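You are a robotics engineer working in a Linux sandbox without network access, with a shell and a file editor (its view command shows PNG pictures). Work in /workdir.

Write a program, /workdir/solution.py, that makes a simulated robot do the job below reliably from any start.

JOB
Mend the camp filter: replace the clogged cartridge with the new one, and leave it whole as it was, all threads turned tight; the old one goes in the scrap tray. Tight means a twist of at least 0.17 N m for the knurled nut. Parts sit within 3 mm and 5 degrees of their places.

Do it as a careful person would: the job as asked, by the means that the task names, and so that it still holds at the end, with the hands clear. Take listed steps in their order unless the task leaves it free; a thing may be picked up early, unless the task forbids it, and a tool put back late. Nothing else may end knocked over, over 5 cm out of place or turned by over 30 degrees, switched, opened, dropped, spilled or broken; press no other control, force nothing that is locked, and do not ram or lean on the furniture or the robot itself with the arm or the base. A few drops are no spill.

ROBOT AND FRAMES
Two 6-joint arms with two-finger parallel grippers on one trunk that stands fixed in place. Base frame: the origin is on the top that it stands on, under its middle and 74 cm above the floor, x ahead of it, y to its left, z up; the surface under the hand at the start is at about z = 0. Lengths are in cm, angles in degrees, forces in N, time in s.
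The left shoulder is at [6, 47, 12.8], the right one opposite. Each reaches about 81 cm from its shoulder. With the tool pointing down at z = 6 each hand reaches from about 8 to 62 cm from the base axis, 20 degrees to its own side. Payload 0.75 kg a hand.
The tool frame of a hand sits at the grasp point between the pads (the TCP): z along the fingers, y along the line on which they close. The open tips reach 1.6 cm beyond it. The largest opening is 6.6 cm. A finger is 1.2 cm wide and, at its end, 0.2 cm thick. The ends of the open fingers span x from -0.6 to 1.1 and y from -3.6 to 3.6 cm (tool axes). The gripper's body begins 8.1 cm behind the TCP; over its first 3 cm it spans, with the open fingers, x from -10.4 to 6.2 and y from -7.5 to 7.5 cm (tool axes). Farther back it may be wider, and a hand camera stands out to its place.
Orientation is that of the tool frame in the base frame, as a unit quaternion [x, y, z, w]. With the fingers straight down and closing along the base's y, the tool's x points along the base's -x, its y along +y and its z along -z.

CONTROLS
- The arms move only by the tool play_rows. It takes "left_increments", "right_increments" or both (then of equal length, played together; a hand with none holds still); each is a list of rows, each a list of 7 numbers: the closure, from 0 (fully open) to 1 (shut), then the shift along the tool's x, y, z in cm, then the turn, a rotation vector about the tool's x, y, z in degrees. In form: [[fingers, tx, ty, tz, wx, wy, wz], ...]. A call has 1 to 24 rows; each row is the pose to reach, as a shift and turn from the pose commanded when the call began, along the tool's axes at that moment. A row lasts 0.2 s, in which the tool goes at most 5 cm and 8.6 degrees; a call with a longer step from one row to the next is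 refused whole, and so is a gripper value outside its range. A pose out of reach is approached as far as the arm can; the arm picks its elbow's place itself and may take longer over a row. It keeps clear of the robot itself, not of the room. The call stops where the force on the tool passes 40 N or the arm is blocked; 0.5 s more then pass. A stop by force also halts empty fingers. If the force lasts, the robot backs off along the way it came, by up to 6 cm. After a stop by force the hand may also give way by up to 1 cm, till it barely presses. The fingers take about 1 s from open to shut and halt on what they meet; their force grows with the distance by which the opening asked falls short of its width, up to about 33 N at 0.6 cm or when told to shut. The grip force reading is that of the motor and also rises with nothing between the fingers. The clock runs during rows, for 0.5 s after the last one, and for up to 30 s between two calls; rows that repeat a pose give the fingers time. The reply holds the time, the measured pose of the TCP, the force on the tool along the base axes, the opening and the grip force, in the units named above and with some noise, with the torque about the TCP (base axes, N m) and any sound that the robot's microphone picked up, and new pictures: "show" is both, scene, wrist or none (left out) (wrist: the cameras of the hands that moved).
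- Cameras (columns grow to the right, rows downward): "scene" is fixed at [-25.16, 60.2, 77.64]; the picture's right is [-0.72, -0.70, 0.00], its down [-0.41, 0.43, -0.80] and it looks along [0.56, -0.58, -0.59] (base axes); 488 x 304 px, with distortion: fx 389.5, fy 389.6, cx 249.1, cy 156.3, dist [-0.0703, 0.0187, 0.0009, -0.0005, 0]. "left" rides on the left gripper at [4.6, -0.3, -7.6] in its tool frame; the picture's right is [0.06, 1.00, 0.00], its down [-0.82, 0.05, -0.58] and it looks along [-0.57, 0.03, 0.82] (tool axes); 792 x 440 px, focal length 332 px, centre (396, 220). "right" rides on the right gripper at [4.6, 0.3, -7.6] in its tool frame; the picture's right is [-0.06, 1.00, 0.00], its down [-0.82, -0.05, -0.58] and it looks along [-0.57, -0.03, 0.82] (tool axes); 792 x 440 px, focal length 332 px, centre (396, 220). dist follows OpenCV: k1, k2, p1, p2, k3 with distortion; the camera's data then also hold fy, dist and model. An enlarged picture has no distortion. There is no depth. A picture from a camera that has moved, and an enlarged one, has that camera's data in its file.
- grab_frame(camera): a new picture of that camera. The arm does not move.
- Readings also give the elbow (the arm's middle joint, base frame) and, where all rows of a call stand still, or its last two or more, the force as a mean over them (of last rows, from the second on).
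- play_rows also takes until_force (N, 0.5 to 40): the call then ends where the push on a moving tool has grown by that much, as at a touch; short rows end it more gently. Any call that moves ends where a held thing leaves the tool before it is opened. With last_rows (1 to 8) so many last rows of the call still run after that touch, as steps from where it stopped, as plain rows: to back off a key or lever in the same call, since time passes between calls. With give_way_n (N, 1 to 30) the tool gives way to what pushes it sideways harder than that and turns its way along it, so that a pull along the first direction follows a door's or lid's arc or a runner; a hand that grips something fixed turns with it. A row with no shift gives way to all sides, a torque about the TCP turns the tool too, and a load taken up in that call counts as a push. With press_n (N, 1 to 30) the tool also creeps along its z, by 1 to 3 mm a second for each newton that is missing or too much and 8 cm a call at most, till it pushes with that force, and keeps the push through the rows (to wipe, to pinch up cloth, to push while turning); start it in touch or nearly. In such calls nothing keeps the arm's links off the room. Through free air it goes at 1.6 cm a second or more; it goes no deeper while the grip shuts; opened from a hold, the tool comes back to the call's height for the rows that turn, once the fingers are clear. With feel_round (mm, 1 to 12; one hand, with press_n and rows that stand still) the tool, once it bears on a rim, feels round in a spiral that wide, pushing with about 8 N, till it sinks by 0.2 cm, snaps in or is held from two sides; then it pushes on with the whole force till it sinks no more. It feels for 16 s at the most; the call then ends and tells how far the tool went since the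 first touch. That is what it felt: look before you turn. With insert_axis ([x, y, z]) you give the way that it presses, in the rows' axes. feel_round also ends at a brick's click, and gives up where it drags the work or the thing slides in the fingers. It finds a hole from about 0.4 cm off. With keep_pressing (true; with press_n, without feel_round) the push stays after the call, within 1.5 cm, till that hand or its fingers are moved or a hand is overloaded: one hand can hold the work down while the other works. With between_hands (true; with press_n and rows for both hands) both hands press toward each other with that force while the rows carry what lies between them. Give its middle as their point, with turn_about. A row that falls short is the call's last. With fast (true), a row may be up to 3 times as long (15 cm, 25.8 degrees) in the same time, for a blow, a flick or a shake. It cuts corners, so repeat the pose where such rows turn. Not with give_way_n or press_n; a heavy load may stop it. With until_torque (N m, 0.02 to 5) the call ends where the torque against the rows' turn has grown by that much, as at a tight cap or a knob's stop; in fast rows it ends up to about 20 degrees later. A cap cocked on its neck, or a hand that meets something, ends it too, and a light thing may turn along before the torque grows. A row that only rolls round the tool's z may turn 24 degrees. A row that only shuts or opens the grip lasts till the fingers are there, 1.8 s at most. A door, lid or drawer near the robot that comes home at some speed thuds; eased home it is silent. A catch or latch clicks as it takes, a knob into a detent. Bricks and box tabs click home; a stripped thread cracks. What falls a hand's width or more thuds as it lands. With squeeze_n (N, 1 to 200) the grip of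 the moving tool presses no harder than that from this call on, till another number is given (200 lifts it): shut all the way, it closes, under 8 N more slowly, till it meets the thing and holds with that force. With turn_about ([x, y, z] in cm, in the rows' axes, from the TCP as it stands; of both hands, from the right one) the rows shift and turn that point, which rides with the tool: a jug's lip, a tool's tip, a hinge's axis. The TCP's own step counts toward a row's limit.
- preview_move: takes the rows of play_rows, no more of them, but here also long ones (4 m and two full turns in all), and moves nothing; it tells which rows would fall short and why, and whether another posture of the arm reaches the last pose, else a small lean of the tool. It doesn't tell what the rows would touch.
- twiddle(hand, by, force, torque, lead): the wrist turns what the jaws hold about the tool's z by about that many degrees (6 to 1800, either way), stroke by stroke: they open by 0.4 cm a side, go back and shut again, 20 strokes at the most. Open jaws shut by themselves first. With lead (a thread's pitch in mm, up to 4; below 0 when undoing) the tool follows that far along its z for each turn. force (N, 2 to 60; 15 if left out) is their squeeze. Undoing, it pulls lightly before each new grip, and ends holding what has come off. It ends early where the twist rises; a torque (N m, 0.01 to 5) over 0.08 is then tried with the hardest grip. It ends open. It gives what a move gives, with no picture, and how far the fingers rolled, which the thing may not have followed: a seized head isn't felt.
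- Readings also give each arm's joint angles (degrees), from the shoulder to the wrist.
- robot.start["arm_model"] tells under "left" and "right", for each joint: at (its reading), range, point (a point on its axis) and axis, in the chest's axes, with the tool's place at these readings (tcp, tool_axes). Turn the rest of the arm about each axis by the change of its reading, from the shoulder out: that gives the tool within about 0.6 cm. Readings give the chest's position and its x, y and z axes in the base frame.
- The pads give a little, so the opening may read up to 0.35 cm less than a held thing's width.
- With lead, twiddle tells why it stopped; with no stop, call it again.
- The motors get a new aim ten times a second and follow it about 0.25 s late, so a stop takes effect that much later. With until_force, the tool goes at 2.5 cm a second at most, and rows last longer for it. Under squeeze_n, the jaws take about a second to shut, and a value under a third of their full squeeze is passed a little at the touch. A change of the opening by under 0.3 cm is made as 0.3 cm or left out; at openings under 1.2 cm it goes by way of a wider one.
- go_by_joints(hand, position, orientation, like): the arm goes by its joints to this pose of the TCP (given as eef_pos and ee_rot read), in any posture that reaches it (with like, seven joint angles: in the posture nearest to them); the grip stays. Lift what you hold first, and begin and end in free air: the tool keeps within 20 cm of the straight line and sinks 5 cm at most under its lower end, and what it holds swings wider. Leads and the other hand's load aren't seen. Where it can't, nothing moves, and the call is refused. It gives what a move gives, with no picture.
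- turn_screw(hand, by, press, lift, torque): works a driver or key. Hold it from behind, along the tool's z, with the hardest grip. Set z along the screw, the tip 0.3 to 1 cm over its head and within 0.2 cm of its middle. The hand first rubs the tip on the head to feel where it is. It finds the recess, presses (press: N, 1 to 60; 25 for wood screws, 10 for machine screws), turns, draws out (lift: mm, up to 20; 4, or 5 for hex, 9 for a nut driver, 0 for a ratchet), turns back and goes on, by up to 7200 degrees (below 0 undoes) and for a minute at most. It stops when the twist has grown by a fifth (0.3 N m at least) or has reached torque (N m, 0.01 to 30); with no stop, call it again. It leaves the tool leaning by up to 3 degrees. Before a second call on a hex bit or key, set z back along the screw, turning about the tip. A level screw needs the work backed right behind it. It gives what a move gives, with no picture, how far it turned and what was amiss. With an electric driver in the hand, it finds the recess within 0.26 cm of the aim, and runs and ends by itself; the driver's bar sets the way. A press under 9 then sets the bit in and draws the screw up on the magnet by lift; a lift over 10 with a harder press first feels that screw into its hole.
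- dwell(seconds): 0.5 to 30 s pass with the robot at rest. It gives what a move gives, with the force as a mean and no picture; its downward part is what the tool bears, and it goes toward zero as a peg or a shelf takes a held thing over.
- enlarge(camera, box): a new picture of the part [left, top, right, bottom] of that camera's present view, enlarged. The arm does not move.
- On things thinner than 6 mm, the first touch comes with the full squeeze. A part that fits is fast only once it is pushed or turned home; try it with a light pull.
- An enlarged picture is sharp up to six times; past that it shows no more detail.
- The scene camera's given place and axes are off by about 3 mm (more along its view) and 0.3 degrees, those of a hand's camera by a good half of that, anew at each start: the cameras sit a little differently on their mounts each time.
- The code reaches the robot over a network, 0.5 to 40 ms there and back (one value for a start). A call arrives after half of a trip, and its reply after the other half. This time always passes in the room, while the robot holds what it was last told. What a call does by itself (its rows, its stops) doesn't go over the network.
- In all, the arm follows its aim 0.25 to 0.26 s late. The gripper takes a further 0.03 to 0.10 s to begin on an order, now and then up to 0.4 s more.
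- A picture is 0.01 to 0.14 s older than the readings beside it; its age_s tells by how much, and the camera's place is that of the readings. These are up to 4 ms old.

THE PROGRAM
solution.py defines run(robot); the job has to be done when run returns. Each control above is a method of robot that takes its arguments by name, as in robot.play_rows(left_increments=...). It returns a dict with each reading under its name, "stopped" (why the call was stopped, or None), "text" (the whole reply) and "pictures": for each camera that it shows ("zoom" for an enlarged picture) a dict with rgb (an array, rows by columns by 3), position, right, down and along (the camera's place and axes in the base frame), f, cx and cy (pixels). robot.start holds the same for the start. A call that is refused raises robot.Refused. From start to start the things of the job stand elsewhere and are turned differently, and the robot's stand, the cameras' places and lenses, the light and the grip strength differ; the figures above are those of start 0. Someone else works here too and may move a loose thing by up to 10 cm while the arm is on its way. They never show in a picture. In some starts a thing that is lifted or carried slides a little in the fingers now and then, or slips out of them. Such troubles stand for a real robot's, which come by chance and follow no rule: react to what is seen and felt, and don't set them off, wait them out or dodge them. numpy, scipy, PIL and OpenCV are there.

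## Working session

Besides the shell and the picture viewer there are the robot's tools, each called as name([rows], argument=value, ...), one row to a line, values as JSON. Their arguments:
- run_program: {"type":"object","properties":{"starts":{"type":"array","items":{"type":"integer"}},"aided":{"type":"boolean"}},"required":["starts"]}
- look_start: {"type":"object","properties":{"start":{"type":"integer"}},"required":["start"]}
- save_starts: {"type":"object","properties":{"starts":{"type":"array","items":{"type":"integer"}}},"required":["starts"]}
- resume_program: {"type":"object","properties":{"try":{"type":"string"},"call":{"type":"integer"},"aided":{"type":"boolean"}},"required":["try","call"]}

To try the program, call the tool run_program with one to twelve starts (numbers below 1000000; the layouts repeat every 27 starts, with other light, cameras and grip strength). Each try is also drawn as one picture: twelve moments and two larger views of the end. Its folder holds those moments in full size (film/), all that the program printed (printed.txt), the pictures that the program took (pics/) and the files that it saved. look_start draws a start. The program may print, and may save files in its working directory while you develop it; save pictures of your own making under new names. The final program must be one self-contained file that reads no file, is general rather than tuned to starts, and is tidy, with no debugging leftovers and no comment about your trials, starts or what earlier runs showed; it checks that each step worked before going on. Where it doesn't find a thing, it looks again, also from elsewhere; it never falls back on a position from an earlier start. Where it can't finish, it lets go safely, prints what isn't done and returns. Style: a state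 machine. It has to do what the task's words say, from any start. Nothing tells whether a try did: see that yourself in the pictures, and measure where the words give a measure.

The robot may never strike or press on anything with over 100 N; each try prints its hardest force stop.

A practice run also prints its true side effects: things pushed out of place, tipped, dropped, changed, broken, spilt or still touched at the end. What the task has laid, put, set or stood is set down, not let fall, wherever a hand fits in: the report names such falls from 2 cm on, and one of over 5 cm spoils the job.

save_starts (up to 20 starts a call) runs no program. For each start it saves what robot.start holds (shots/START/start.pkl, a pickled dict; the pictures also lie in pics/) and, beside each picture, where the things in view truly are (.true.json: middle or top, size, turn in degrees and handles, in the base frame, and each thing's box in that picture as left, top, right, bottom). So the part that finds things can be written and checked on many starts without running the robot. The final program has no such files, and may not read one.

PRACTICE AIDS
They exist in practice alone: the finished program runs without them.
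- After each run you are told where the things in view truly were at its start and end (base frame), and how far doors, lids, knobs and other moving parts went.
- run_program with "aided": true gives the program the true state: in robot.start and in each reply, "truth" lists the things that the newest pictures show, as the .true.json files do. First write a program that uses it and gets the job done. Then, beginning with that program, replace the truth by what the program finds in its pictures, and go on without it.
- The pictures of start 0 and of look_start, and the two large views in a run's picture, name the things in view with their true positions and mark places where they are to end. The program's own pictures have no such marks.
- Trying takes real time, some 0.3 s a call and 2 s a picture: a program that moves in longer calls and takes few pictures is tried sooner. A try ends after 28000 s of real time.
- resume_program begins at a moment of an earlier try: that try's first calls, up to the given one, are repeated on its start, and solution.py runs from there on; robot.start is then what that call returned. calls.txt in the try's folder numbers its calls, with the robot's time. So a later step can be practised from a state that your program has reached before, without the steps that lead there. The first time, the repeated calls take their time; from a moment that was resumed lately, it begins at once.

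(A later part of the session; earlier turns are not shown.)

```bash
cd /workdir; cat src/b2_models.py src/c_arm.py
```

```text
# ---------------------------------------------------------------- the things: origin under the middle, x along the length

class Kind:
    """The shape and looks of a thing, and how it is gripped.

    patch: the colour, height and area of what shows of it from above.
    tips: how high above its underside the fingertips hold it; lean: the hand's lean then.
    clear: how far the hand has to go up from there for the fingers to be over it.
    blur: by how many degrees its tilt in the fingers may be misjudged.
    """
    tilt, bite, mark, stays_down = 0, 0.0, np.zeros(3), False

    def __init__(self, body, edges, patch, width=0.0, tips=0.0, squeeze=0, lean=0.0, pad=0.25, blur=4.0, is_round=True):
        self.body, self.edges, self.patch, self.blur, self.is_round = body, edges, patch, blur, is_round
        self.width, self.tips, self.squeeze, self.lean, self.pad = width, tips, squeeze, lean, pad
        self.height, self.radius = body[:, 2].max(), np.hypot(body[:, 0], body[:, 1]).max()
        self.opening = min(width + 1.5, FULL_OPENING)
        self.clear = patch[1] - tips + 0.9
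        self.standing = self

    def grasp(self, lean=None):
        """The hand's pose, seen from the thing."""
        R = pointing_down(0, self.lean if lean is None else lean)
        height = max(self.tips + self.bite, 0.15 - self.bite * R[2, 2] + 0.45 * abs(R[0, 2]))
        return Pose(UP * height - R @ [self.pad, 0, FINGERTIP - self.bite], R)

    def attitudes(self):
        """All the ways in which the thing may lie after a fall."""
        kind = self.standing
        if kind is TOPPED_BLOCK:
            return [kind] + BLOCK.attitudes()
        return [kind] + [Fallen(kind, tilt) for tilt in (TUMBLES[kind].tilts if kind in TUMBLES else ())]


class Fallen(Kind):
    """A round thing that has tipped towards x. The origin is under the point of its axis at which it is gripped."""

    def __init__(self, standing, tilt):
        tumble = TUMBLES[standing]
        pivot = Pose(R=about_y(tilt)) @ Pose(-tumble.grip * UP)
        level = -pivot(standing.body)[:, 2].min()
        self.tilt, self.bite, self.rest = tilt, tumble.bite, pivot.raised(level)
        self.mark, self.stays_down = self.rest(tumble.mark * UP), abs(tilt) > tumble.rights_at
        colour, _, area = standing.patch
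        super().__init__(self.rest(standing.body), [Tipped(edge, self.rest) for edge in tumble.edges],
                         (is_bluish if colour is is_blue else colour, self.mark[2], 0.65 * area),
                         standing.width, level - tumble.bite, standing.squeeze, is_round=abs(tilt) == 180)
        self.standing, self.clear = standing, self.height - self.tips + 0.9

    def righted(self):
        """The next attitude on the way to standing."""
        return Fallen(self.standing, np.sign(self.tilt) * (90 if abs(self.tilt) > 100 else TUMBLES[self.standing].rights_at))


def disc(radius, low, high, bevel=0.1):
    return lathe((radius - bevel, low), (radius, low + bevel), (radius, high - bevel), (radius - bevel, high))


def facing(points, eye):
    """Which points of a round part lie on the side that is turned to the eye."""
    return points[:, :2] @ eye[:2] > (points[:, :2] ** 2).sum(1)


def averted(points, eye):
    return ~facing(points, eye)


def from_above(points, eye):
    return points[:, 2] < eye[2]


def from_below(points, eye):
    return points[:, 2] > eye[2]


def between(low, high):
    return lambda points, eye: (points[:, 2] > low) & (points[:, 2] < high)


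FULL_OPENING, FINGERTIP = 6.6, 1.58
ROD_OFFSET, ROD_TOP, TRAY_FLOOR = 5.2, 18.7, 0.4

NUT_HOLE = Outline(circle(0.34, 1.64), darker, from_above, step=1.5, detail=20, on_top=True)
NUT = Kind(np.vstack([disc(1.2, 0.5, 1.7), circle(0.65, 0)]),
           [Outline(disc(1.2, 0.55, 1.7, 0.06), bluer, step=2, on_top=True), NUT_HOLE],
           (is_blue, 1.5, 4.5), width=2.3, tips=0.6, squeeze=20, pad=0.0, blur=6)
YOKE = Kind(box(6.6, 1.3, 0, 1),
            [Outline(box(6.6, 1.29, 1, 1), plainer)]
            + [Outline(circle(0.4, 1, centre=(x, 0)), shadier, step=1.5, detail=15) for x in (-ROD_OFFSET, ROD_OFFSET)],
            (is_grey, 1.0, 34), width=2.6, tips=0.2, squeeze=28, blur=0.8, is_round=False)
DOME = Kind(np.vstack([disc(2.95, 0, 12.6), circle(1.4, 14)]),
            [Outline(disc(1.4, 12.6, 14), deeper, step=2),
             Outline(disc(2.95, 0, 12.6, 0.05), dimmer, between(-1, 12.5), step=4)],
            (is_blue, 13.6, 7), width=5.9, tips=10.0, squeeze=20, lean=6, blur=1.5)
STRAINER = Kind(disc(2.2, 0, 1),
                [Outline(disc(2.2, 0, 1), greener), Outline(circle(1.93, 1), reverse(greener), detail=24)],
                (is_green, 0.9, 15), width=4.4, tips=0.2, squeeze=20)
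BLOCK = Kind(np.vstack([disc(2.2, 0, 2.4), circle(0.5, 3.2)]), [Outline(disc(2.2, 0, 2.4), blacker)],
             (is_dark, 2.0, 16), width=4.4, tips=0.5, squeeze=24)
TOPPED_BLOCK = Kind(disc(2.2, 0, 3.4),
                    [edge.shifted(2.4 * UP) for edge in STRAINER.edges] + [Outline(circle(2.17, 0.05), blacker, facing)],
                    (is_green, 3.3, 15), width=4.4, tips=0.9, squeeze=24)
RING = Kind(disc(1.9, 0, 0.8), [Outline(disc(1.9, 0, 0.8), redder)],
            (is_red, 0.7, 11), width=3.8, tips=0.15, squeeze=5, blur=12)
CARTRIDGE = Kind(np.vstack([disc(2.1, 0, 7.0), circle(0.6, 8.6)]),
                 [Outline(disc(2.1, 6.4, 7.0), bluer, averted), Outline(circle(2.1, 6.4), reverse(warmer), facing),
                  Outline(circle(2.02, 1.25), warmer, facing),
                  Outline(lathe((2.02, 1.25), (2.02, 6.4)), differs, between(1.8, 5.5))],
                 (is_blue, 7.0, 14), width=4.2, tips=4.7, squeeze=24, blur=2.3)

# How a round thing looks from any side; the tilts at which it rests; where on its axis it is gripped, and how far the
# fingers reach past that; where on its axis its colour is; the tilt from which it drops upright by itself.
Tumble = namedtuple("Tumble", "edges tilts grip bite mark rights_at")
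TUMBLES = {
    NUT: Tumble([Outline(disc(1.2, 0.5, 1.7, 0.06), bluer, step=2), Outline(circle(0.63, 0.04), brassier, from_below, step=1.5),
                 Outline(disc(0.65, 0, 0.5, 0.03), differs, between(0.1, 0.45), step=2), NUT_HOLE,
                 Outline(circle(0.32, 0.03), darker, from_below, step=1.5, detail=20)],
                (42, 90, 180), 1.05, 0.45, 1.0, 0),
    DOME: Tumble(DOME.edges, (90,), 9.0, 1.4, 13.3, 0),
    STRAINER: Tumble(STRAINER.edges[:1], (90,), 0.5, 0.5, 0.5, 35),
    BLOCK: Tumble(BLOCK.edges + [Outline(disc(0.5, 2.4, 3.2), as_black, step=1.5)], (90, 155), 1.3, 0.8, 1.3, 15),
    RING: Tumble(RING.edges, (90,), 0.4, 0.5, 0.4, 35),
    CARTRIDGE: Tumble([Outline(disc(2.1, 0, 1.25), bluer, between(-1, 1.1), step=2),
                       Outline(disc(2.1, 6.4, 7.0), bluer, between(6.55, 8), step=2),
                       Outline(disc(0.58, 7.0, 8.6, 0.2), bluer, between(7.3, 9), step=2),
                       Outline(circle(2.05, 1.25), differs, facing), Outline(circle(2.05, 6.4), differs, facing),
                       CARTRIDGE.edges[-1]], (90,), 4.5, 1.2, 0.6, 0)}

TRAY = Kind(box(6.5, 5.5, 0, 2.5), [Outline(rounded_box(6.5, 5.5, 0, 2.5, 0.8), redder)],
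            (is_red, 2.0, 143), is_round=False)
BASE = Kind(box(11.6, 6, 0, 3), [Outline(rounded_box(9.52, 6, 0, 2.85, 0.56), bluer, between(1.4, 3), step=2)],
            (is_blue, 2.4, 230), is_round=False)
BASE_RIMS = ([box(9.9, 0.4, 2, 3) + [0, y, 0] for y in (-6, 6)] + [box(0.4, 6.4, 2, 3) + [x, 0, 0] for x in (-9.5, 9.5)])
ROD = lathe((0.3, 3.5), (0.3, ROD_TOP - 0.15), (0.19, ROD_TOP))
ROD_EDGES = [edge.shifted([x, 0, 0]) for x in (-ROD_OFFSET, ROD_OFFSET) for edge in (
    Outline(ROD, differs, between(5, 18.2), step=4), Outline(ROD, differs, between(18.5, 19), step=1.5, detail=15))]
FRAME = box(6.6, 3, 0, 19.7)
BARB = Kind(disc(0.45, 1, 2), [], (None, 2, 2), width=0.9, tips=0.85, squeeze=200, lean=42)
PULLING, PUSHING = Pose([-10.5, -2, 0]) @ BARB.grasp(), Pose([-9.9, -0.3, 0.5]) @ BARB.grasp()

FINGER = np.array([[-1.36, 0.313, -1.5], [-0.2, -0.02, FINGERTIP], [0.678, -0.018, FINGERTIP],
                   [0.725, 0.393, FINGERTIP], [1.324, 1.813, -1.5]])


def finger_corners(opening, side):
    return (FINGER + [0, opening / 2, 0]) * [1, side, 1]


def finger_edges(opening):
    edges = []
    for side in (-1, 1):
        corners = finger_corners(opening, side)
        for a, b in ((0, 1), (1, 2), (3, 4)):
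            a, b = (corners[a], corners[b])[::side]
            edges.append(Line(a + 0.15 * (b - a), b + 0.15 * (a - b), darker))
    return edges


def finger_clouds(opening):
    """Convex pieces that hide what the fingers hide from the hand's camera."""
    clouds = []
    for side in (-1, 1):
        c = finger_corners(opening, side)
        root, knuckle = c[1] + 2.6 * (c[0] - c[1]), c[3] + 1.5 * (c[4] - c[3])
        wide = np.array([0, 14.0 * side, 0])
        clouds += [np.vstack([c, root, knuckle]), np.vstack([root, knuckle, root + wide, knuckle + wide])]
    return clouds


def hand_cloud(opening):
    """Points on the outside of the hand: fingers, rail, camera, motor housing and wrist."""
    half = opening / 2
    fingers = [[x, side * (half + y), z] for back, front, thick, z in ((-0.2, 0.8, 0.4, FINGERTIP), (-1.3, 1.4, 1.8, -1.5))
               for x in (back, front) for y in (0, thick) for side in (-1, 1)]
    slabs = ((-2.6, 2.9, half + 2.7, -4.5), (-2, 2, 7.5, -7.4), (2, 6.2, 1, -7.4),
             (-12, -4, 2.4, -10), (-12, 6.2, 3, -14), (-4, 4, 4, -20))
    return np.array(fingers + [[x, y, z] for back, front, side, z in slabs
                               for x in np.linspace(back, front, 4) for y in np.linspace(-side, side, 5)])


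# ---------------------------------------------------------------- what the readings are off by, and where the filter is

class Belief:
    """A Kalman filter that every picture of the fingers or of the filter refines.

    For each arm it holds six joint offsets, the camera's shift and turn on its mount, and the play of the last joint;
    last come the filter's x, y and yaw.
    """

    def __init__(self):
        arm = [1.5, 1, 1.5, 3, 3, 3, 0.25, 0.25, 0.25, 0.2, 0.2, 0.2, 1]
        self.state = np.zeros(29)
        self.doubt = np.diag(np.square(arm + arm + [0, 0, 0]))

    def filter(self, state=None):
        x, y, yaw = (self.state if state is None else state)[26:]
        return upright([x, y, 0], yaw)

    def loosen(self, first, spread):
        k = first + np.arange(len(spread))
        self.doubt[k, k] += np.square(spread)

    def forget(self, k, spread):
        self.state[k] = self.doubt[k] = self.doubt[:, k] = 0
        self.loosen(k, [spread])

    def filter_moved(self, shift, spin, to=None):
        self.loosen(26, [shift, shift, spin])
        if to is not None:
            self.state[26:] = *to.p[:2], to.yaw

    def learn(self, view, edges, seems, blockers=(), search=0, upper=()):
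        """Fit the edges of a known thing, with those high up on it; seems(state) is where it would seem to be.

        Tells whether that worked; None if too little of the thing is in sight to say.
        """
        expected = seems(self.state)
        H = np.array([expected.to(seems(self.state + 0.01 * e)) / 0.01 for e in np.eye(29)]).T
        spread = H @ self.doubt @ H.T + np.diag([0.01] * 3 + [0.03] * 3) ** 2
        sight = locate(view, edges, expected, spread, blockers, search, reaches=(10, 6, 4, 2.5, 2))
        if upper:
            starts = best_lean(view, upper, sight.pose, blockers, 6 if search > 30 else 2), expected
            sight = max((locate(view, edges + upper, expected, spread, blockers, start=start) for start in starts),
                        key=lambda each: each.matched)
        change = expected.to(sight.pose)
        if not sight.sure or sight.share < 0.55 or change @ np.linalg.solve(spread, change) > 40:
            return False if sight.expected > 70 else None
        gain = self.doubt @ H.T @ np.linalg.inv(spread)
        remaining = np.linalg.inv(np.linalg.inv(spread) + sight.information)
        self.state = self.state + gain @ change
        self.doubt = self.doubt - gain @ (spread - remaining) @ gain.T
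        return True


# ---------------------------------------------------------------- one arm

SAFE_LEVEL = 21.0
SHAKE = (0.9, -0.7, 0.55, -0.4, 0.25, -0.12, 0)


class Arm:
    """An arm with its hand and camera. q holds the joint readings; poses are true ones."""

    def __init__(self, robot, name, belief):
        self.robot, self.name, self.belief = robot, name, belief
        start = robot.start
        self.first = 0 if name == "right" else 13
        self.signs = np.array([1, 1, 1, 1, 1, 1] if name == "right" else [-1, 1, 1, -1, 1, -1])
        self.shoulder = np.add(start["chest position"], start["arm_model"][name]["point"][1])
        self.read(start)
        reading = forward(self.q)[0].shifted(self.shoulder)
        self.mount = reading.inverse() @ View(start["pictures"][name]).camera
        self.command = self.q - self.lag(self.q, 0)
        self.closure, self.gain, self.last_fix, self.relative_calls = 0.0, 1.0, self.q, 0

    # readings and poses

    def read(self, reply):
        q = np.delete(reply[self.name + "_joint angles"], 2) * self.signs
        rotation = Rotation.from_quat(reply[self.name + "_ee_rot"]).as_matrix()
        self.q = self.refined(q, Pose(reply[self.name + "_eef_pos"], rotation))
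        self.width = reply[self.name + "_width"]
        self.twist = float(np.dot(reply[self.name + "_wrist_torque"], -rotation[:, 2]))
        return reply

    def refined(self, q, reading):
        """Joint angles near q that agree with a read tool pose, which has finer steps than they."""
        pose, J = forward(q)
        weights = np.array([1 / 0.015] * 3 + [1 / 0.07] * 3)
        J, miss = J.T * weights, pose.shifted(self.shoulder).to(reading) * weights
        return q + np.linalg.solve(J @ J.T + np.eye(6) / 0.05 ** 2, J @ miss)

    def errors(self, state=None):
        return (self.belief.state if state is None else state)[self.first:self.first + 13]

    def offsets(self, state=None):
        errors = self.errors(state)
        return errors[:6] + np.eye(6)[5] * errors[12]

    def lens(self, state=None):
        return self.mount.nudged(self.errors(state)[6:12])

    def pose(self, q=None, state=None):
        return forward((self.q if q is None else q) + self.offsets(state))[0].shifted(self.shoulder)

    def camera(self, q=None, state=None):
        return self.pose(q, state) @ self.lens(state)

    def joints(self, pose):
        """The readings at which the tool truly has this pose; None if it is out of reach."""
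        q = inverse(pose.shifted(-self.shoulder))
        if q is None:
            return None
        q = q - self.offsets()
        return q if np.all((q > JOINT_LOW) & (q < JOINT_HIGH)) else None

    def reach(self, pose):
        """The readings for this pose, with the hand leaning outwards as far as it must to get there."""
        sideways = towards(self.bearing(pose.p) + 90)
        for lean in np.arange(0, 50, 0.5):
            q = self.joints(Pose(pose.p, turn(-lean * sideways) @ pose.R))
            if q is not None:
                return q
        raise Trouble(f"the {self.name} arm cannot reach {np.round(pose.p)}")

    def bearing(self, point):
        return heading(point - self.shoulder)

    def distance(self, point):
        return span(point - self.shoulder)

    def out(self, bearing, distance, z, lean=0.0):
        return Pose(flat(self.shoulder) + distance * towards(bearing) + z * UP, pointing_down(bearing, lean))

    # pictures

    def look(self):
        view = View(self.robot.grab_frame(camera=self.name)["pictures"][self.name], self.gain)
        self.q = self.refined(self.q, view.camera @ self.mount.inverse())
        self.belief.forget(self.first + 12, 1)
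        return self.placed(view)

    def zoom(self, view, point, reach):
        """An enlarged part of the present view that shows so many cm round a point."""
        size = np.array(view.image.shape[1::-1])
        half = np.minimum(reach * view.scale(point), size / 2 - 1)
        middle = np.clip(view.project(point), half, size - half)
        box = [int(v) for v in np.r_[middle - half, middle + half]]
        return self.placed(View(self.robot.enlarge(camera=self.name, box=box)["pictures"]["zoom"], self.gain))

    def placed(self, view):
        view.q, view.camera = self.q, self.camera()
        view.hidden = view.cover([self.pose()(cloud) for cloud in finger_clouds(self.width)])
        return view

    def learn_from_fingers(self, view):
        camera, hidden, view.hidden = self.camera(), view.hidden, 0 * view.hidden
        self.belief.learn(view, finger_edges(self.width), lambda state: camera @ self.lens(state).inverse(), search=24)
        view.camera, view.hidden = self.camera(), hidden

    def learn_from_filter(self, view, upper, blockers, search):
        moved = min(np.abs(self.q - self.last_fix)[:5].max() / 30, 1) + 0.05
        self.belief.loosen(self.first, [0.08 * np.sqrt(moved)] * 6)
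        self.last_fix = self.q
        worked = self.belief.learn(
            view, BASE.edges, lambda state: view.camera @ self.camera(state=state).inverse() @ self.belief.filter(state),
            blockers, search, upper)
        view.camera = self.camera()
        return worked

    # motion

    @staticmethod
    def lag(q, way):
        """How far the joints rest off their command, by gravity and by friction against the way they went."""
        pose = forward(q)[0]
        out = span(pose.p - HAND * pose.axis)
        sag = np.array([0, 0.028 * out + 0.1, 0.33, 0, 0.05, 0])
        return sag - way * np.array([0.15, 0.3 + 0.019 * out, 0.42, 0.22, 0.25, 0.2])

    def send(self, steps, command, **options):
        """One call of rows. Tells why it was stopped, if it was."""
        rows = [[float(v) for v in (self.closure, *step)] for step in steps]
        stopped = self.read(self.robot.play_rows(**{self.name + "_increments": rows}, **options))["stopped"]
        self.command = self.q.copy() if stopped else command
        self.relative_calls += 1
        return stopped

    def play(self, commands, **options):
        """Send joint commands as rows, in as many calls as they need."""
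        path = [self.command]
        for command in commands:
            step = (command - path[-1]) @ np.stack([forward(path[-1])[1].T, forward(command)[1].T])
            parts = int(max(np.linalg.norm(step[:, :3], axis=1).max() / 4.5, np.linalg.norm(step[:, 3:], axis=1).max() / 8))
            path += list(np.linspace(path[-1], command, parts + 2)[1:])
        for first in range(1, len(path), 24):
            origin, batch = forward(self.command)[0].inverse(), path[first:first + 24]
            steps = [Pose().to(origin @ forward(command)[0]) for command in batch]
            stopped = self.send(steps, batch[-1], **options)
            if stopped:
                raise Trouble(f"the {self.name} arm was stopped: {stopped}")

    def follow(self, path):
        """Pass through these joint readings, leading each joint by its friction."""
        path = np.array([self.q] + list(path))
        ways = np.clip(np.diff(path, axis=0) / 0.03, -1, 1)
        self.play([q - self.lag(q, way) for q, way in zip(path[1:], ways)])

    @staticmethod
    def shares(count):
        """Even steps from 0 to 1, the last one short."""
        count = int(count) + 2
        return np.r_[np.arange(1, count) / (count - 0.7), 1]

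    def move(self, goal, speed=2.5):
        """Go straight to a pose, at so many cm a row."""
        start = self.pose()
        step = start.to(goal)
        rows = max(np.linalg.norm(step[:3]) / speed, np.linalg.norm(step[3:]) / 6)
        self.follow([self.reach(start.nudged(step * share)) for share in self.shares(rows)])

    def sweep(self, goal):
        """Swing to a pose joint by joint, never lower than the two ends."""
        start, end = self.pose(), self.reach(goal)
        path = []
        for share in self.shares(max(np.linalg.norm(goal.p - start.p) / 3.2, np.abs(end - self.q).max() / 7)):
            pose = self.pose(self.q + share * (end - self.q))
            path.append(self.reach(pose.raised(start.p[2] + share * (goal.p[2] - start.p[2]) - pose.p[2])))
        self.follow(path)
        if np.linalg.norm(self.pose().p - goal.p) > 3:
            raise Trouble(f"the {self.name} arm did not get to {np.round(goal.p)}")

    def rise(self, hang=FINGERTIP):
        """Go straight up till what hangs so far under the TCP is above the filter."""
        pose = self.pose()
        if pose.p[2] < SAFE_LEVEL + hang - 0.4:
            self.move(pose.raised(SAFE_LEVEL + hang - pose.p[2]))

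    def travel(self, goal, hang=FINGERTIP):
        """Go up, across and down to a pose."""
        over = goal.raised(max(SAFE_LEVEL + hang - goal.p[2], 0))
        self.rise(hang)
        if self.relative_calls > 20:
            self.take_command()
        self.sweep(over)
        if over.p[2] > goal.p[2]:
            self.move(goal)

    def rest(self, hang=FINGERTIP):
        home = self.out(0, 24, 32)
        if np.linalg.norm(home.p - self.pose().p) > 2:
            self.travel(home, hang)

    def wrist_turn(self, q, point, by):
        """The turns of the three wrist joints that shift a point of the tool by x and y and turn it by a yaw."""
        pose, J = forward(q + self.offsets())
        shift = J[:3, 3:] + np.radians(np.cross(J[3:, 3:].T, pose.R @ point)).T
        return np.clip(np.linalg.solve(np.vstack([shift[:2], J[5, 3:]]), by), -2.5, 2.5)

    def trim(self, goal, point, after, within):
        """Bring a point of the tool over its goal with the light wrist joints, shaking off their friction."""
        for _ in range(5):
            q = self.q + after
            miss = np.r_[(goal(point) - self.pose(q)(point))[:2], self.pose(q).to(goal)[5]]
            if span(miss) < within and abs(miss[2]) < 8 * within:
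                break
            wrist = self.q[3:] + self.wrist_turn(q, point, miss)
            at_rest = self.q - self.lag(self.q, 0)
            self.play([np.r_[at_rest[:3], wrist + shake] for shake in SHAKE])

    def settle(self, goal, point=np.zeros(3), after=np.zeros(6), within=0.1):
        """Bring a point of the tool to its place in a pose close by. after: a change of the joints still to come."""
        def miss():
            return self.pose(self.q + after).to(goal)

        for _ in range(2):
            if span(miss()) > 0.3 or np.linalg.norm(miss()[3:]) > 1:
                self.follow([self.reach(goal) - after])
        if abs(miss()[2]) > 1.3:
            raise Trouble(f"the {self.name} hand is held up on its way to {np.round(goal.p)}")
        lead = 0.0
        for _ in range(4):
            if abs(miss()[2]) < 0.13:
                break
            depth = lead - miss()[2]
            lead = np.clip(depth - self.nod(depth), -0.3, 0.3)
        self.trim(goal, point, after, within)

    def dip(self, depth):
        """The turn of the shoulder joint that lowers the tool so far."""
        return np.array([0, np.degrees(depth / self.distance(self.pose().p)), 0, 0, 0, 0])

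    def nod(self, depth):
        """Lower or raise the tool by the shoulder joint alone; tells how far it really went."""
        height, dip = self.pose().p[2], self.dip(depth)
        self.follow([self.q + dip * share for share in self.shares(abs(depth) / 0.25)])
        return height - self.pose().p[2]

    def sinks(self, depth):
        """Lower the tool so far in light steps; tells whether nothing stopped it on the way."""
        level = self.pose().p[2] - depth
        while self.pose().p[2] > level:
            if self.nod(0.45) < 0.13:
                self.relax()
                return False
        return True

    def worm(self, depth, sway, point):
        """Lower the tool slowly while the wrist sways a point of it to and fro, in one direction after the other."""
        start, steps = self.q, np.linspace(0, 1, 48)[1:]
        strokes = sway * (0.4 + 0.6 * steps) * np.sin(14 * np.pi * steps)
        shifts = [stroke * towards(450 * step) for step, stroke in zip(steps, strokes)]
        self.follow([start + self.dip(depth * step) + np.r_[0, 0, 0, self.wrist_turn(start, point, shift)]
                     for step, shift in zip(steps, shifts)])

    def relax(self):
        self.follow([self.q])

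    def roll(self, by, speed=22, **options):
        """Turn the hand about its own axis. Tells why it was stopped, if it was."""
        count = int(abs(by) / speed) + 1
        steps = [[0, 0, 0, 0, 0, by * (k + 1) / count] for k in range(count)]
        return self.send(steps, self.command + [0, 0, 0, 0, 0, by], **options)

    def open(self, opening=FULL_OPENING):
        self.closure = float(np.clip(1 - opening / FULL_OPENING, 0, 1))
        self.play([self.command])

    def shut(self, squeeze):
        self.closure = 1.0
        self.play([self.command], squeeze_n=squeeze)

    def take_command(self):
        """Make the command a known one, in free air: over many relative rows it creeps."""
        command = self.q - self.lag(self.q, 0)
        pose = forward(command)[0].shifted(self.shoulder)
        self.read(self.robot.go_by_joints(hand=self.name, position=pose.p.tolist(),
                                          orientation=Rotation.from_matrix(pose.R).as_quat().tolist(),
                                          like=np.insert(command * self.signs, 2, 0).tolist()))
        self.command, self.relative_calls = command, 0
```

```bash
cd /workdir; cat src/d_room.py; sed -n 1,330p src/e_work.py
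```

```text
# ---------------------------------------------------------------- free space over the table

CELLS = np.stack(np.meshgrid(np.arange(-10.0, 75), np.arange(-75.0, 75), [0.0], indexing="ij"), -1)[:, :, 0]
TALL = 26.9
TRUNK = circle(6.5, TALL)


def footprint(cloud, margin=0):
    mask = np.zeros(CELLS.shape[:2], np.uint8)
    hull = cv2.convexHull(np.round((cloud - CELLS[0, 0])[:, 1::-1]).astype(np.int32))
    cv2.fillConvexPoly(mask, hull, 1)
    return cv2.dilate(mask, np.ones((2 * margin + 1,) * 2, np.uint8)) > 0


def height_at(heights, point):
    x, y = np.clip(np.round(point - CELLS[0, 0])[:2].astype(int), 0, np.subtract(heights.shape, 1))
    return heights[x, y]


def chart(views, known):
    """Heights over the table, apart from the known things: 0 where it was seen bare, tall where something hid it."""
    bare = hidden = np.zeros(CELLS.shape[:2], bool)
    for view in views:
        pixels = view.project(CELLS)
        shown = view.shows(pixels, view.cover(known, 6)) & (view.depth(CELLS) > 5)
        shown &= np.linalg.norm(CELLS - view.camera.p, axis=-1) < 2 * view.camera.p[2]
        table = is_table(np.mean([view.colours(pixels + shift) for shift in 1.5 * circle(1, 0, 6)[:, :2]], 0))
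        bare, hidden = bare | (shown & table), hidden | (shown & ~table)
    near_known = np.any([footprint(cloud, 3) for cloud in known], 0)
    block = np.ones((3, 3), np.uint8)
    bare = cv2.morphologyEx((bare | near_known).astype(np.uint8), cv2.MORPH_OPEN, block)
    bare = cv2.morphologyEx(bare, cv2.MORPH_CLOSE, block) > 0
    return np.where(bare, 0, np.where(hidden, TALL, 0.5))


def clears_table(kind, lean):
    """Whether the body of the hand stays off the table when it holds a thing with this lean."""
    cloud = hand_cloud(kind.opening)
    return kind.grasp(lean)(cloud[cloud[:, 2] < -4])[:, 2].min() > 0.9


class Room:
    """Tells how far points are, sideways, from anything that stands as high as they."""

    def __init__(self, heights, things):
        for cloud in things + [TRUNK]:
            heights = np.maximum(heights, footprint(cloud) * min(cloud[:, 2].max(), TALL))
        self.gaps = np.array([cv2.distanceTransform((heights <= z).astype(np.uint8), cv2.DIST_L2, 5) for z in range(28)])

    def gap(self, points):
        index = np.round(np.atleast_2d(points) - CELLS[0, 0] - 1.5 * UP).astype(int)
        x, y, z = np.clip(index, 0, [CELLS.shape[0] - 1, CELLS.shape[1] - 1, 27]).T
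        return min(float(self.gaps[z, x, y].min()), 50) - 0.5

    def clearance(self, arm, kind, point, yaw, lean):
        """The free space round the hand that holds a thing at a point; -inf if the arm cannot hold it so."""
        hand = upright(point, yaw) @ kind.grasp(lean)
        postures = arm.joints(hand), arm.joints(hand.raised(3))
        if any(q is None or q[4] < 12 for q in postures) or not clears_table(kind, lean):
            return -np.inf
        return min(self.gap(hand(hand_cloud(kind.opening))), 3.5)

    def approach(self, arm, kind, point, yaws=None, leans=None):
        """The best way to hold a thing that stands at a point: (free space round the hand, yaw, lean)."""
        bearing = arm.bearing(point)
        best, best_score = (-np.inf, bearing, kind.lean), -np.inf
        for lean in leans or [kind.lean]:
            for yaw in yaws or bearing + np.array([0, 20, -20, 40, -40, 65, -65, 90, -90, 120, -120]):
                gap = self.clearance(arm, kind, point, yaw, lean)
                score = gap - 0.01 * abs(wrap(yaw - bearing)) - 0.02 * abs(lean)
                if score > best_score:
                    best, best_score = (gap, yaw, lean), score
                if gap == 3.5:
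                    break
        return best

    def righting(self, arm, kind, pose):
        """The best way to hold a fallen thing so that the hand can lean over with it towards standing.

        Gives (free space round the hand, yaw, lean, the attitude as seen along that yaw).
        """
        options = []
        for spin, seen in ((0, kind), (180, Fallen(kind.standing, -kind.tilt))):
            end = seen.righted()
            leans = [lean for lean in range(-60, 71, 5) if clears_table(end, lean + seen.tilt - end.tilt)]
            leans = sorted(leans, key=lambda lean: abs(lean + (seen.tilt - end.tilt) / 2))[:5]
            options.append((*self.approach(arm, seen, pose.p, None if kind.is_round else [pose.yaw + spin], leans), seen))
        return max(options, key=lambda option: option[0])


# ---------------------------------------------------------------- seeing and handling the things

FILTER, TABLE = "filter", "table"
STANDING, SEATED = [0.8, 0.8, 0.15, 0.05, 0.05, 6], [0.5, 0.5, 0.04, 0.05, 0.05, 6]
NUDGES = np.vstack([np.zeros(3), circle(0.19, 0, 4)[[3, 1, 0, 2]], circle(0.32, 0, 8)[1::2]])
STROKE, PITCH, THREAD = 300, 0.1, 0.6
SNUG, TIGHT = 0.13, 0.33


class Part:
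    """A thing of the job. It is on the filter, on the table or in an arm's hand, and has its local pose there.

    seat: its place on the filter; gates: how high over that it meets what it has to go over;
    hover: how far over a gate it is still free; lost_by: the arm that has to look for it, while its place is not known.
    """

    def __init__(self, name, kind, seat=(0, 0, 0), gates=(), hover=0.35, on=FILTER):
        self.name, self.kind, self.seat, self.gates, self.hover = name, kind, np.array(seat, float), gates, hover
        self.on, self.local, self.lost_by = on, Pose(seat) if on == FILTER else None, None


class Bench:
    """The two arms, the things, and what can be done with them."""

    def __init__(self, robot):
        self.belief = Belief()
        self.arm, self.helper = Arm(robot, "right", self.belief), Arm(robot, "left", self.belief)
        self.old = Part("clogged cartridge", CARTRIDGE, (0, 0, 3.8), [1.4])
        self.new = Part("new cartridge", CARTRIDGE, (0, 0, 3.8), [1.4], on=TABLE)
        self.tray = Part("scrap tray", TRAY, on=TABLE)
        self.yoke = Part("yoke", YOKE, (0, 0, 17), [1.3], hover=0.8)
        self.stack = [Part("seal ring", RING, (0, 0, 10.8), [1.6]), Part("carbon block", TOPPED_BLOCK, (0, 0, 11.6), [0.8]),
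                      Part("dome", DOME, (0, 0, 3), [12, 0.8]), self.yoke]
        self.nuts = [Part("near nut", NUT, (-ROD_OFFSET, 0, 18), [0.75]), Part("far nut", NUT, (ROD_OFFSET, 0, 18), [0.75])]
        self.strainer = Part("strainer disc", STRAINER, (0, 0, 14), [0.8], on=TABLE)
        self.parts = [self.tray, self.old, self.new] + self.stack + self.nuts
        self.heights = np.zeros(CELLS.shape[:2])

    # where things are

    def frame(self, on):
        return self.belief.filter() if on == FILTER else Pose() if on == TABLE else on.pose()

    def pose(self, part):
        return self.frame(part.on) @ part.local

    def note(self, part, on, pose):
        part.on, part.local = on, self.frame(on).inverse() @ pose

    def lose(self, arm, part):
        pose = self.pose(part)
        part.on, part.local, part.lost_by = TABLE, upright(flat(pose.p), pose.yaw), arm

    def cloud(self, part):
        return self.pose(part)(part.kind.body)

    def others(self, *but):
        return [part for part in self.parts if part not in but and part.local is not None and not part.lost_by]

    def held(self, arm):
        return next((part for part in self.parts if part.on is arm), None)

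    def hang(self, arm):
        """How far the hand and its load reach under the TCP."""
        part = self.held(arm)
        return max(arm.pose().p[2] - self.cloud(part)[:, 2].min(), FINGERTIP) if part else FINGERTIP

    def clouds(self, *but):
        """All that stands on the table."""
        loose = [self.cloud(part) for part in self.others(*but) if part.on == TABLE]
        return loose + [self.belief.filter()(cloud) for cloud in (BASE.body, FRAME)]

    def room(self, *but, extra=()):
        return Room(self.heights, self.clouds(*but) + list(extra))

    # looking

    def in_front(self, view, part):
        def depth(thing):
            return view.depth(self.pose(thing)(thing.kind.patch[1] * UP))
        return [self.cloud(other) for other in self.others(part) if depth(other) < depth(part) - 0.5]

    def sees_filter(self, arm, view, search=14):
        nuts = [nut for nut in self.nuts if nut.on == FILTER]
        upper = ROD_EDGES + [edge.shifted(nut.local.p) for nut in nuts for edge in NUT.edges]
        blockers = [self.cloud(part) for part in self.others(self.tray)]
        return arm.learn_from_filter(view, upper, blockers, search)

    def look_at_filter(self, arm):
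        view = arm.look()
        if self.sees_filter(arm, view) is False:
            self.belief.filter_moved(1.5, 6)
            if not self.sees_filter(arm, view, search=60):
                raise Trouble("the filter is not where it was")
        return view

    def sight(self, view, part, spread, search=1.0, shift=0):
        """Fit a part's pose. spread is along its own axes; search tells by how many cm it may be off."""
        pose = self.pose(part).shifted(shift)
        spread = np.multiply(spread, [1, 1, 1, 1, 1, 0.01] if part.kind.is_round else [1, 1, 1, 0.1, 1, 1])
        rims = [self.belief.filter()(rim) for rim in BASE_RIMS if part.kind.standing.patch[0] is is_blue]
        pixels = int(np.clip(search * view.scale(pose(part.kind.patch[1] * UP)), 14, 45))
        return locate(view, part.kind.edges, pose, covariance(spread, pose.R), self.in_front(view, part) + rims, pixels)

    def sees(self, view, part, spread=None, share=0.0, search=1.0):
        """Refine a thing's pose from a picture, if it is there."""
        sight = self.sight(view, part, spread or (SEATED if part.on == FILTER else STANDING), search)
        seen = sight.sure and sight.share > share
        if seen:
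            self.note(part, part.on, sight.pose)
        return seen

    def guesses(self, view, part, kind):
        """Poses on the table that would explain a patch of the thing's colour."""
        colour, z, area = kind.patch
        blockers = self.clouds(part) if colour is is_red else self.clouds(part, self.tray)
        spins = range(0, 360, 20) if kind.tilt and not kind.is_round else [0]
        guesses = [patch @ upright(0 * UP, spin) @ Pose(-flat(kind.mark))
                   for patch, size in view.patches(colour, z, blockers) if 0.35 * area < size < 2.2 * area for spin in spins]
        return [guess for guess in guesses if height_at(self.heights, guess.p) < TALL]

    def spot(self, views, part, kinds):
        """Search these pictures for a thing that lies somewhere on the table, in one of these attitudes."""
        best, best_score = None, 0
        for view in views:
            for kind in kinds:
                spread = [1, 1, 0.15, 0.05, 0.05, 0.05 if kind.is_round else 10]
                for guess in self.guesses(view, part, kind):
                    search = int(np.clip(1.3 * view.scale(guess.p), 14, 45))
                    sight = locate(view, kind.edges, guess, spread, search=search, reaches=(10, 6, 4, 2.5, 2))
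                    score = sight.share * sight.matched ** 0.25
                    if sight.sure and sight.share > 0.6 and score > best_score:
                        best, best_score = (kind, sight.pose), score
        if best:
            part.kind, part.on, part.local = best[0], TABLE, best[1]
        return bool(best)

    @staticmethod
    def lookouts(arm, aside=0.0):
        """Poses from which the arm sees its side of the table."""
        inward = -np.sign(arm.shoulder[1])
        return [arm.out(inward * (bearing - aside), 23 + 0.2 * lean + 0.3 * aside, 30, lean)
                for bearing, lean in ((0, -8), (0, 20), (35, 20), (35, -8), (68, -8), (68, 24))]

    @staticmethod
    def close_lookouts(arm, point):
        for aside, back in ((0, 5), (0, 15), (15, 10), (-15, 10)):
            near = np.clip(arm.distance(point) - back, 22, 46)
            bearing = np.clip(arm.bearing(point) + aside, -100, 100)
            pose = arm.out(bearing, near, 24, np.clip(2 * (arm.distance(point) - back - near), -20, 30))
            if span(pose.p) > 13:
                yield pose

    def search(self, arm, point):
        """Poses from which to look for a thing that was last at a point: close by, then all round."""
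        wide = [arm.out(bearing, distance, 30, lean) for bearing in (-70, -25, 25, 70)
                for distance, lean in ((20, -16), (30, 8), (41, 22))]
        return list(self.close_lookouts(arm, point)) + sorted(wide, key=lambda pose: span(pose([-4, 0, 15]) - point))

    def examine(self, arm, part, kinds):
        """Make sure of a thing that was spotted, and of how it lies, in an enlarged picture from close by."""
        point = self.pose(part)(part.kind.patch[1] * UP)
        for lookout in list(self.close_lookouts(arm, point))[1:]:
            arm.travel(lookout, self.hang(arm))
            if self.spot([arm.zoom(arm.look(), point, max(10, 2 * part.kind.radius))], part, kinds):
                return True
        return False

    def find(self, arm, part):
        """Look for a thing on the table: where it should be, then from one place after the other."""
        before, kinds = (part.kind, part.local), part.kind.attitudes()
        for lookout in self.search(arm, self.pose(part).p):
            arm.travel(lookout, self.hang(arm))
            view = arm.look()
            if not part.lost_by and self.sees(view, part, share=0.65):
                return
            if self.spot([view], part, kinds) and self.examine(arm, part, kinds):
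                return self.note_found(part)
            part.kind, part.local = before
        raise Trouble(f"the {part.name} is nowhere to be seen")

    def note_found(self, part):
        """The strainer rides on the carbon block; once it has come off, it is a part of its own."""
        part.lost_by = None
        if part.kind.standing is BLOCK and self.strainer not in self.parts:
            self.strainer.local, self.strainer.lost_by = upright(flat(self.pose(part).p)), self.arm
            self.stack.insert(2, self.strainer)
            self.parts.append(self.strainer)

    def measure(self, arm, part, view):
        """Measure how a part lies in the fingers, where it may have slid. Tells whether it was seen."""
        before = part.local
        sight = self.sight(view, part, [0.4, 0.4, 0.4, 3, 3, 3], 0.5)
        if sight.share < 0.8:
            slides = circle(1, 0, 8)[:, [0, 2, 1]] @ arm.pose().R.T
            other = max((self.sight(view, part, [0.6, 0.6, 0.6, 6, 6, 4], 0.7, slide) for slide in slides),
                        key=lambda each: each.matched * each.share)
            if other.matched * other.share > 1.3 * sight.matched * sight.share:
                sight = other
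        if sight.sure:
            self.note(part, arm, sight.pose)
            if angle_between(before.axis, part.local.axis) < part.kind.blur:
                part.local.R = swing(part.local.axis, before.axis) @ part.local.R
                self.sees(view, part, [0.4, 0.4, 0.4, 0.03, 0.03, 3], search=0)
        return sight.sure

    def inspect(self, arm, part, view):
        if not self.measure(arm, part, view):
            raise Trouble(f"the {part.name} is not seen in the hand")

    def shows_strainer(self, view):
        """Whether the green of the strainer shows through the dome."""
        pixels = view.project(self.belief.filter()(circle(1.8, self.strainer.seat[2] + STRAINER.height)))
        return np.mean(greenness(view.colours(pixels[None])) > 0.03) > 0.1

    # taking and putting

    def work_yaw(self, part):
        """The hand's yaw on the filter: along the yoke for that, else such that it stays clear of the rods."""
        pose = self.belief.filter()
        aside = 35 * np.sign(wrap(self.arm.bearing(pose.p) - pose.yaw))
        return pose.yaw + aside * part.kind.is_round

    def close_on(self, arm, part, yaw, lean=None):
        """Come down on a part, looking on the way, and shut the fingers on it."""
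        kind = part.kind

        def grasp():
            pose = self.pose(part)
            return upright(pose.p, yaw if kind.is_round else yaw + wrap(pose.yaw - yaw, 180)) @ kind.grasp(lean)

        arm.open(kind.opening)
        arm.travel(grasp().raised(kind.clear + 0.5))
        for first in (True, False):
            view = self.look_at_filter(arm) if part.on == FILTER else arm.look()
            if not self.sees(view, part) and (first or not kind.tilt):
                raise Trouble(f"the {part.name} is not under the hand")
            if first and kind.opening < kind.width + 1:
                arm.settle(grasp().raised(kind.clear), FINGERTIP * UP)
            arm.move(grasp(), speed=0.6)
        arm.settle(grasp(), within=0.06 if kind is NUT else 0.15)
        arm.shut(kind.squeeze)
        if not -0.5 < arm.width - kind.width < 0.25:
            raise Trouble(f"the fingers did not close well on the {part.name}")
        return grasp() @ kind.grasp(lean).inverse()

    def pick(self, arm, part, yaw, lean=None):
        """Grip a part and lift it clear of everything."""
        was_on_filter = part.on == FILTER
        guided = part.gates[0] + part.hover + 0.2 if was_on_filter else 1.0
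        self.note(part, arm, self.close_on(arm, part, yaw, lean))
        arm.move(arm.pose().raised(guided), speed=0.3 + 0.05 * guided)
        if was_on_filter:
            self.belief.filter_moved(0.05, 0.2)
        self.measure(arm, part, arm.look())
        arm.rise(self.hang(arm))

    def take(self, arm, part, leans=None):
        """Pick a part up from the filter or the table. If it has fallen over or is hemmed in, that is put right first."""
        if part.on == FILTER:
            return self.pick(arm, part, self.work_yaw(part))
        for _ in range(7):
            self.find(arm, part)
            pose = self.pose(part)
            yaws = None if part.kind.is_round else [pose.yaw, pose.yaw + 180]
            gap, yaw, lean = self.room(part).approach(arm, part.kind, pose.p, yaws, leans)
            if gap > 0 and part.kind is part.kind.standing:
                return self.pick(arm, part, yaw, lean)
            self.put_right(arm, part)
        raise Trouble(f"the {part.name} cannot be stood up")

    def put_right(self, arm, part):
        """Move a part to a roomy place. One that has fallen over is turned towards standing, if there is room for that."""
        room, kind, pose = self.room(part), part.kind, self.pose(part)
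        gap, yaw, lean, seen = room.righting(arm, kind, pose) if kind.tilt else (0, 0, 0, kind)
        turns = gap > 0.5
        if not turns:
            yaws = None if kind.is_round else [pose.yaw, pose.yaw + 180]
            gap, yaw, lean = room.approach(arm, kind, pose.p, yaws, [0, 15, -15, 30, -30, 42])
            seen = Fallen(kind.standing, -kind.tilt) if kind.tilt and abs(wrap(yaw - pose.yaw)) > 90 else kind
        if gap <= 0:
            raise Trouble(f"there is no room for the hand at the {part.name}")
        part.kind, part.local = seen, upright(pose.p, yaw)
        self.pick(arm, part, yaw, lean)
        if turns:
            part.kind = seen.righted()
            part.local = part.local @ seen.rest @ part.kind.rest.inverse()
        self.park(arm, part)

    def touch_down(self, arm):
        """Lower the hand till its load bears on something."""
        if arm.sinks(2.5):
            raise Trouble("nothing was felt under the load")

    def let_go(self, arm, part, on):
        pose = self.pose(part)
        arm.open(part.kind.opening)
        self.note(part, on, upright(pose.p, pose.yaw))
        arm.move(arm.pose().raised(part.kind.clear + 0.3), speed=0.6)

    def set_down(self, arm, part, point, yaw):
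        """Put a held part on the table or in the tray, and see that it stays there."""
        def goal():
            return upright(point, yaw) @ part.local.inverse()

        fallen = part.kind is not part.kind.standing
        arm.travel(goal().raised(3.5), max(self.hang(arm), goal().p[2] + 3 * fallen))
        self.measure(arm, part, arm.look())
        arm.move(goal().raised(0.3), speed=0.8)
        self.touch_down(arm)
        self.let_go(arm, part, TABLE)
        part.local.p[2] = point[2]
        if fallen:
            self.lose(arm, part)
        elif not self.sees(arm.look(), part):
            self.lose(arm, part)
            raise Trouble(f"the {part.name} did not stay where it was put")

    def free_spot(self, arm, part, extra=()):
        """A place to put a held part down, roomy and not far from the filter: (point, yaw)."""
        room, kind, middle = self.room(part, extra=extra), part.kind, self.belief.filter().p
        spots = [flat(arm.out(bearing, distance, 0).p) for bearing in range(-80, 81, 4) for distance in range(26, 45, 2)]
        hand = part.local.inverse()
        lean = np.degrees(np.arctan2(span(hand.axis) * np.sign(hand.axis[0]), -hand.axis[2]))
        fallen = kind is not kind.standing

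        def merit(point):
            outline = upright(point, arm.bearing(point))(kind.body) * [1, 1, 0]
```

```bash
cd /workdir; sed -n 331,545p src/e_work.py
```

```text
            return min(room.gap(outline), 7 + 0.4 * kind.height + 6 * fallen) - 0.06 * span(point - middle)

        for point in sorted(spots, key=merit, reverse=True):
            if room.gap(np.linspace(point, middle, 12) + 23 * UP) <= 5 or room.gap(point) <= kind.radius + 1:
                continue
            yaws = [arm.bearing(point) + aside for aside in (range(-150, 151, 30) if fallen else [0])]
            if kind.stays_down:
                yaws = [yaw for yaw in yaws if room.righting(arm, kind, upright(point, yaw))[0] > 2]
            if yaws:
                gap, yaw, _ = room.approach(arm, kind, point, yaws if fallen or not kind.is_round else None, [lean])
                if gap > 2.5:
                    return point, yaw
        raise Trouble(f"there is no room to put the {part.name} down")

    def park(self, arm, part, extra=()):
        self.set_down(arm, part, *self.free_spot(arm, part, extra))

    def seat(self, part, yaw):
        """Where a part is to sit; the small ones go on the spigot of the one below, wherever that has settled."""
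        point = part.seat.copy()
        if part in self.stack[:-2]:
            below = self.stack[1] if part.kind is STRAINER else self.new
            point[:2] = np.clip(below.local.p[:2], -0.15, 0.15)
        return upright(self.belief.filter()(point), yaw if part.kind.is_round else self.belief.filter().yaw)

    def line_up(self, part, yaw, gate, nudge):
        """Hold a part just over what it has to go on to, so that a dip of the arm takes it there."""
        arm = self.arm

        def goal():
            return self.seat(part, yaw).shifted(gate * UP + nudge) @ part.local.inverse()

        arm.move(goal().raised(part.hover + 0.3), speed=1)
        self.inspect(arm, part, self.look_at_filter(arm))
        arm.follow([arm.reach(goal()) - arm.dip(part.hover)])
        arm.settle(goal(), part.local.p, arm.dip(part.hover), within=0.07)
        if part.kind in (NUT, YOKE):
            self.inspect(arm, part, self.look_at_filter(arm))
            arm.trim(goal(), part.local.p, arm.dip(part.hover), within=0.05)

    def hold_over(self, part, yaw):
        """Bring a held part over its place. The yoke would hide the rods, so they are seen past its sides first."""
        arm = self.arm
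        arm.rise(self.hang(arm))
        self.inspect(arm, part, arm.look())
        over = self.seat(part, yaw).raised(part.gates[0] + part.hover + 1.6) @ part.local.inverse()
        for aside in (-3.5, 3.5) if part.kind is YOKE else ():
            arm.travel(over.shifted(aside * over.R[:, 1]), self.hang(arm))
            self.look_at_filter(arm)
        arm.travel(over, self.hang(arm))
        self.inspect(arm, part, self.look_at_filter(arm))

    def passes(self, part, gate):
        """Lower a part that is lined up over a gate, and work it through where it catches."""
        arm, level = self.arm, part.seat[2] + gate - min(0.7, gate / 2)
        for _ in range(2):
            if arm.sinks(self.pose(part).p[2] - level):
                return True
            arm.nod(-0.4)
            arm.worm(0.7, 0.25, part.local.p)
            arm.relax()
        return arm.sinks(self.pose(part).p[2] - level)

    def fit(self, part):
        """Put a held part in its place on the filter."""
        arm, yaw = self.arm, self.work_yaw(part)
        self.hold_over(part, yaw)
        for gate in part.gates:
            for nudge in 0.7 * NUDGES[[0, 0, 1, 2, 3, 4]]:
                self.line_up(part, yaw, gate, nudge)
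                if self.passes(part, gate):
                    break
                arm.nod(self.pose(part).p[2] - part.seat[2] - gate - part.hover - 0.3)
                self.belief.filter_moved(0.1, 0.5)
            else:
                raise Trouble(f"the {part.name} would not go on")
        left = self.pose(part).p[2] - part.seat[2]
        if left > 0.4:
            arm.move(arm.pose().raised(0.2 - left), speed=0.4)
        self.touch_down(arm)
        self.belief.filter_moved(0.05, 0.2)
        self.inspect(arm, part, self.look_at_filter(arm))
        if not self.sits(part):
            raise Trouble(f"the {part.name} did not go all the way down")
        self.let_go(arm, part, FILTER)
        part.local.p[2] = part.seat[2] - 0.1
        view = self.look_at_filter(arm)
        if not self.sees(view, part) or not self.sits(part):
            raise Trouble(f"the {part.name} does not sit right")
        if part.kind is DOME and not self.shows_strainer(view):
            self.take(arm, part)
            raise Trouble("the strainer disc is not under the dome")

    def sits(self, part):
        pose = self.belief.filter().inverse() @ self.pose(part)
        return span(pose.p - part.seat) < 0.45 and abs(pose.p[2] - part.seat[2]) < 0.5

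    # the nuts

    def nut_grasp(self, nut, roll):
        point = self.pose(nut).p
        return upright(point, self.arm.bearing(point) - roll) @ NUT.grasp()

    def come_to_nut(self, nut):
        arm = self.arm
        arm.open(NUT.opening)
        arm.travel(self.nut_grasp(nut, 0).raised(2.2))
        self.look_at_filter(arm)
        arm.move(self.nut_grasp(nut, 0).raised(0.3), speed=0.6)

    def find_roll_axis(self):
        """Pictures at several rolls of the hand show where the camera sits beside the axis."""
        arm = self.arm
        self.belief.loosen(arm.first + 6, [0.06, 0.06])
        for roll in (0, -STROKE / 2, -STROKE / 5, STROKE / 5):
            arm.roll(roll - arm.q[5])
            self.look_at_filter(arm)

    def grip_nut(self, nut, roll, squeeze=NUT.squeeze):
        """Roll the open hand, centre it on the nut and shut it."""
        arm = self.arm
        arm.roll(roll - arm.q[5])
        self.look_at_filter(arm)
        arm.settle(self.nut_grasp(nut, roll))
        arm.shut(squeeze)
        if not -0.5 < arm.width - NUT.width < 0.25:
            raise Trouble(f"the fingers did not close well on the {nut.name}")

    @staticmethod
    def slack(nut):
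        """By how many degrees a nut can be turned on before it is down on a level yoke."""
        return (nut.local.p[2] - nut.seat[2]) / PITCH * 360

    def turn_nut(self, nut, by, **options):
        before = self.arm.q[5]
        stopped = self.arm.roll(by, **options)
        if nut.on == FILTER:
            height = nut.local.p[2] - PITCH * (self.arm.q[5] - before) / 360
            nut.local.p[2] = nut.seat[2] + np.clip(height - nut.seat[2], -PITCH, THREAD)
        if stopped:
            raise Trouble(f"turning the {nut.name} was stopped: {stopped}")

    def release_nut(self):
        self.arm.relax()
        self.arm.open(NUT.opening)
        self.belief.filter_moved(0.08, 0.4)

    def comes_off(self):
        """A light pull on the nut in the fingers."""
        return self.arm.nod(-0.5) < -0.22

    def unscrew(self, nut):
        """Turn a nut off its rod; the hand is round it."""
        arm = self.arm
        for _ in range(14):
            at_end = nut.local.p[2] > nut.seat[2] + THREAD - PITCH / 3
            self.grip_nut(nut, STROKE / 2)
            self.turn_nut(nut, -STROKE)
            if at_end and self.comes_off():
                nut.on, nut.local = arm, NUT.grasp().inverse()
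                arm.move(arm.pose().raised(1), speed=0.4)
                arm.rise(self.hang(arm))
                self.belief.filter_moved(0.08, 0.4)
                return
            self.release_nut()
        raise Trouble(f"the {nut.name} does not come off")

    def start_nut(self, nut):
        """Set a held nut on its rod and turn it till the thread holds."""
        arm, trial = self.arm, 70
        yaw = arm.bearing(self.seat(nut, 0).p) + STROKE / 2
        self.hold_over(nut, yaw)
        for nudge in NUDGES:
            self.line_up(nut, yaw, nut.gates[0], nudge)
            off = NUT.grasp() @ nut.local
            if span(off.p) > 0.35 or abs(off.p[2]) > 0.6 or off.tilt > NUT.blur + 2:
                raise Trouble(f"the {nut.name} sits askew in the fingers")
            depth = self.pose(nut).p[2] - nut.seat[2] - THREAD + 0.3
            if arm.nod(depth) > depth - 0.12:
                arm.nod(0.3)
            self.turn_nut(nut, trial, speed=8)
            self.belief.filter_moved(0.08, 0.4)
            arm.relax()
            if not self.comes_off():
                nut.on, nut.local = FILTER, Pose(nut.seat + (THREAD - PITCH * trial / 360) * UP)
                arm.relax()
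                self.turn_nut(nut, STROKE - trial)
                return self.release_nut()
            arm.nod(-0.6)
            arm.roll(-trial)
        raise Trouble(f"the {nut.name} does not take the thread")

    def free_turn(self, nut):
        """How far a nut can surely be turned on before the yoke, which rocks on the dome, bears on both."""
        return min(self.slack(nut), sum(self.slack(each) for each in self.nuts) - 200)

    def run_down(self, nut):
        while self.free_turn(nut) > STROKE / 3:
            self.grip_nut(nut, -STROKE / 2)
            self.turn_nut(nut, min(self.free_turn(nut), STROKE))
            self.release_nut()

    def tighten(self, nut):
        """Turn a nut on in small steps till the wrist feels that it is tight."""
        arm, strained = self.arm, 0
        for _ in range(6):
            self.grip_nut(nut, -STROKE / 2, squeeze=200)
            while arm.q[5] < STROKE / 2 - 10 and strained < 120:
                gently = arm.twist >= SNUG or arm.q[5] < 12 - STROKE / 2
                self.turn_nut(nut, 5 if gently else 20)
                strained = strained + 5 if arm.twist >= SNUG else 0
                if arm.twist >= TIGHT:
                    return self.release_nut()
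            self.release_nut()
        raise Trouble(f"the {nut.name} does not get tight")
```

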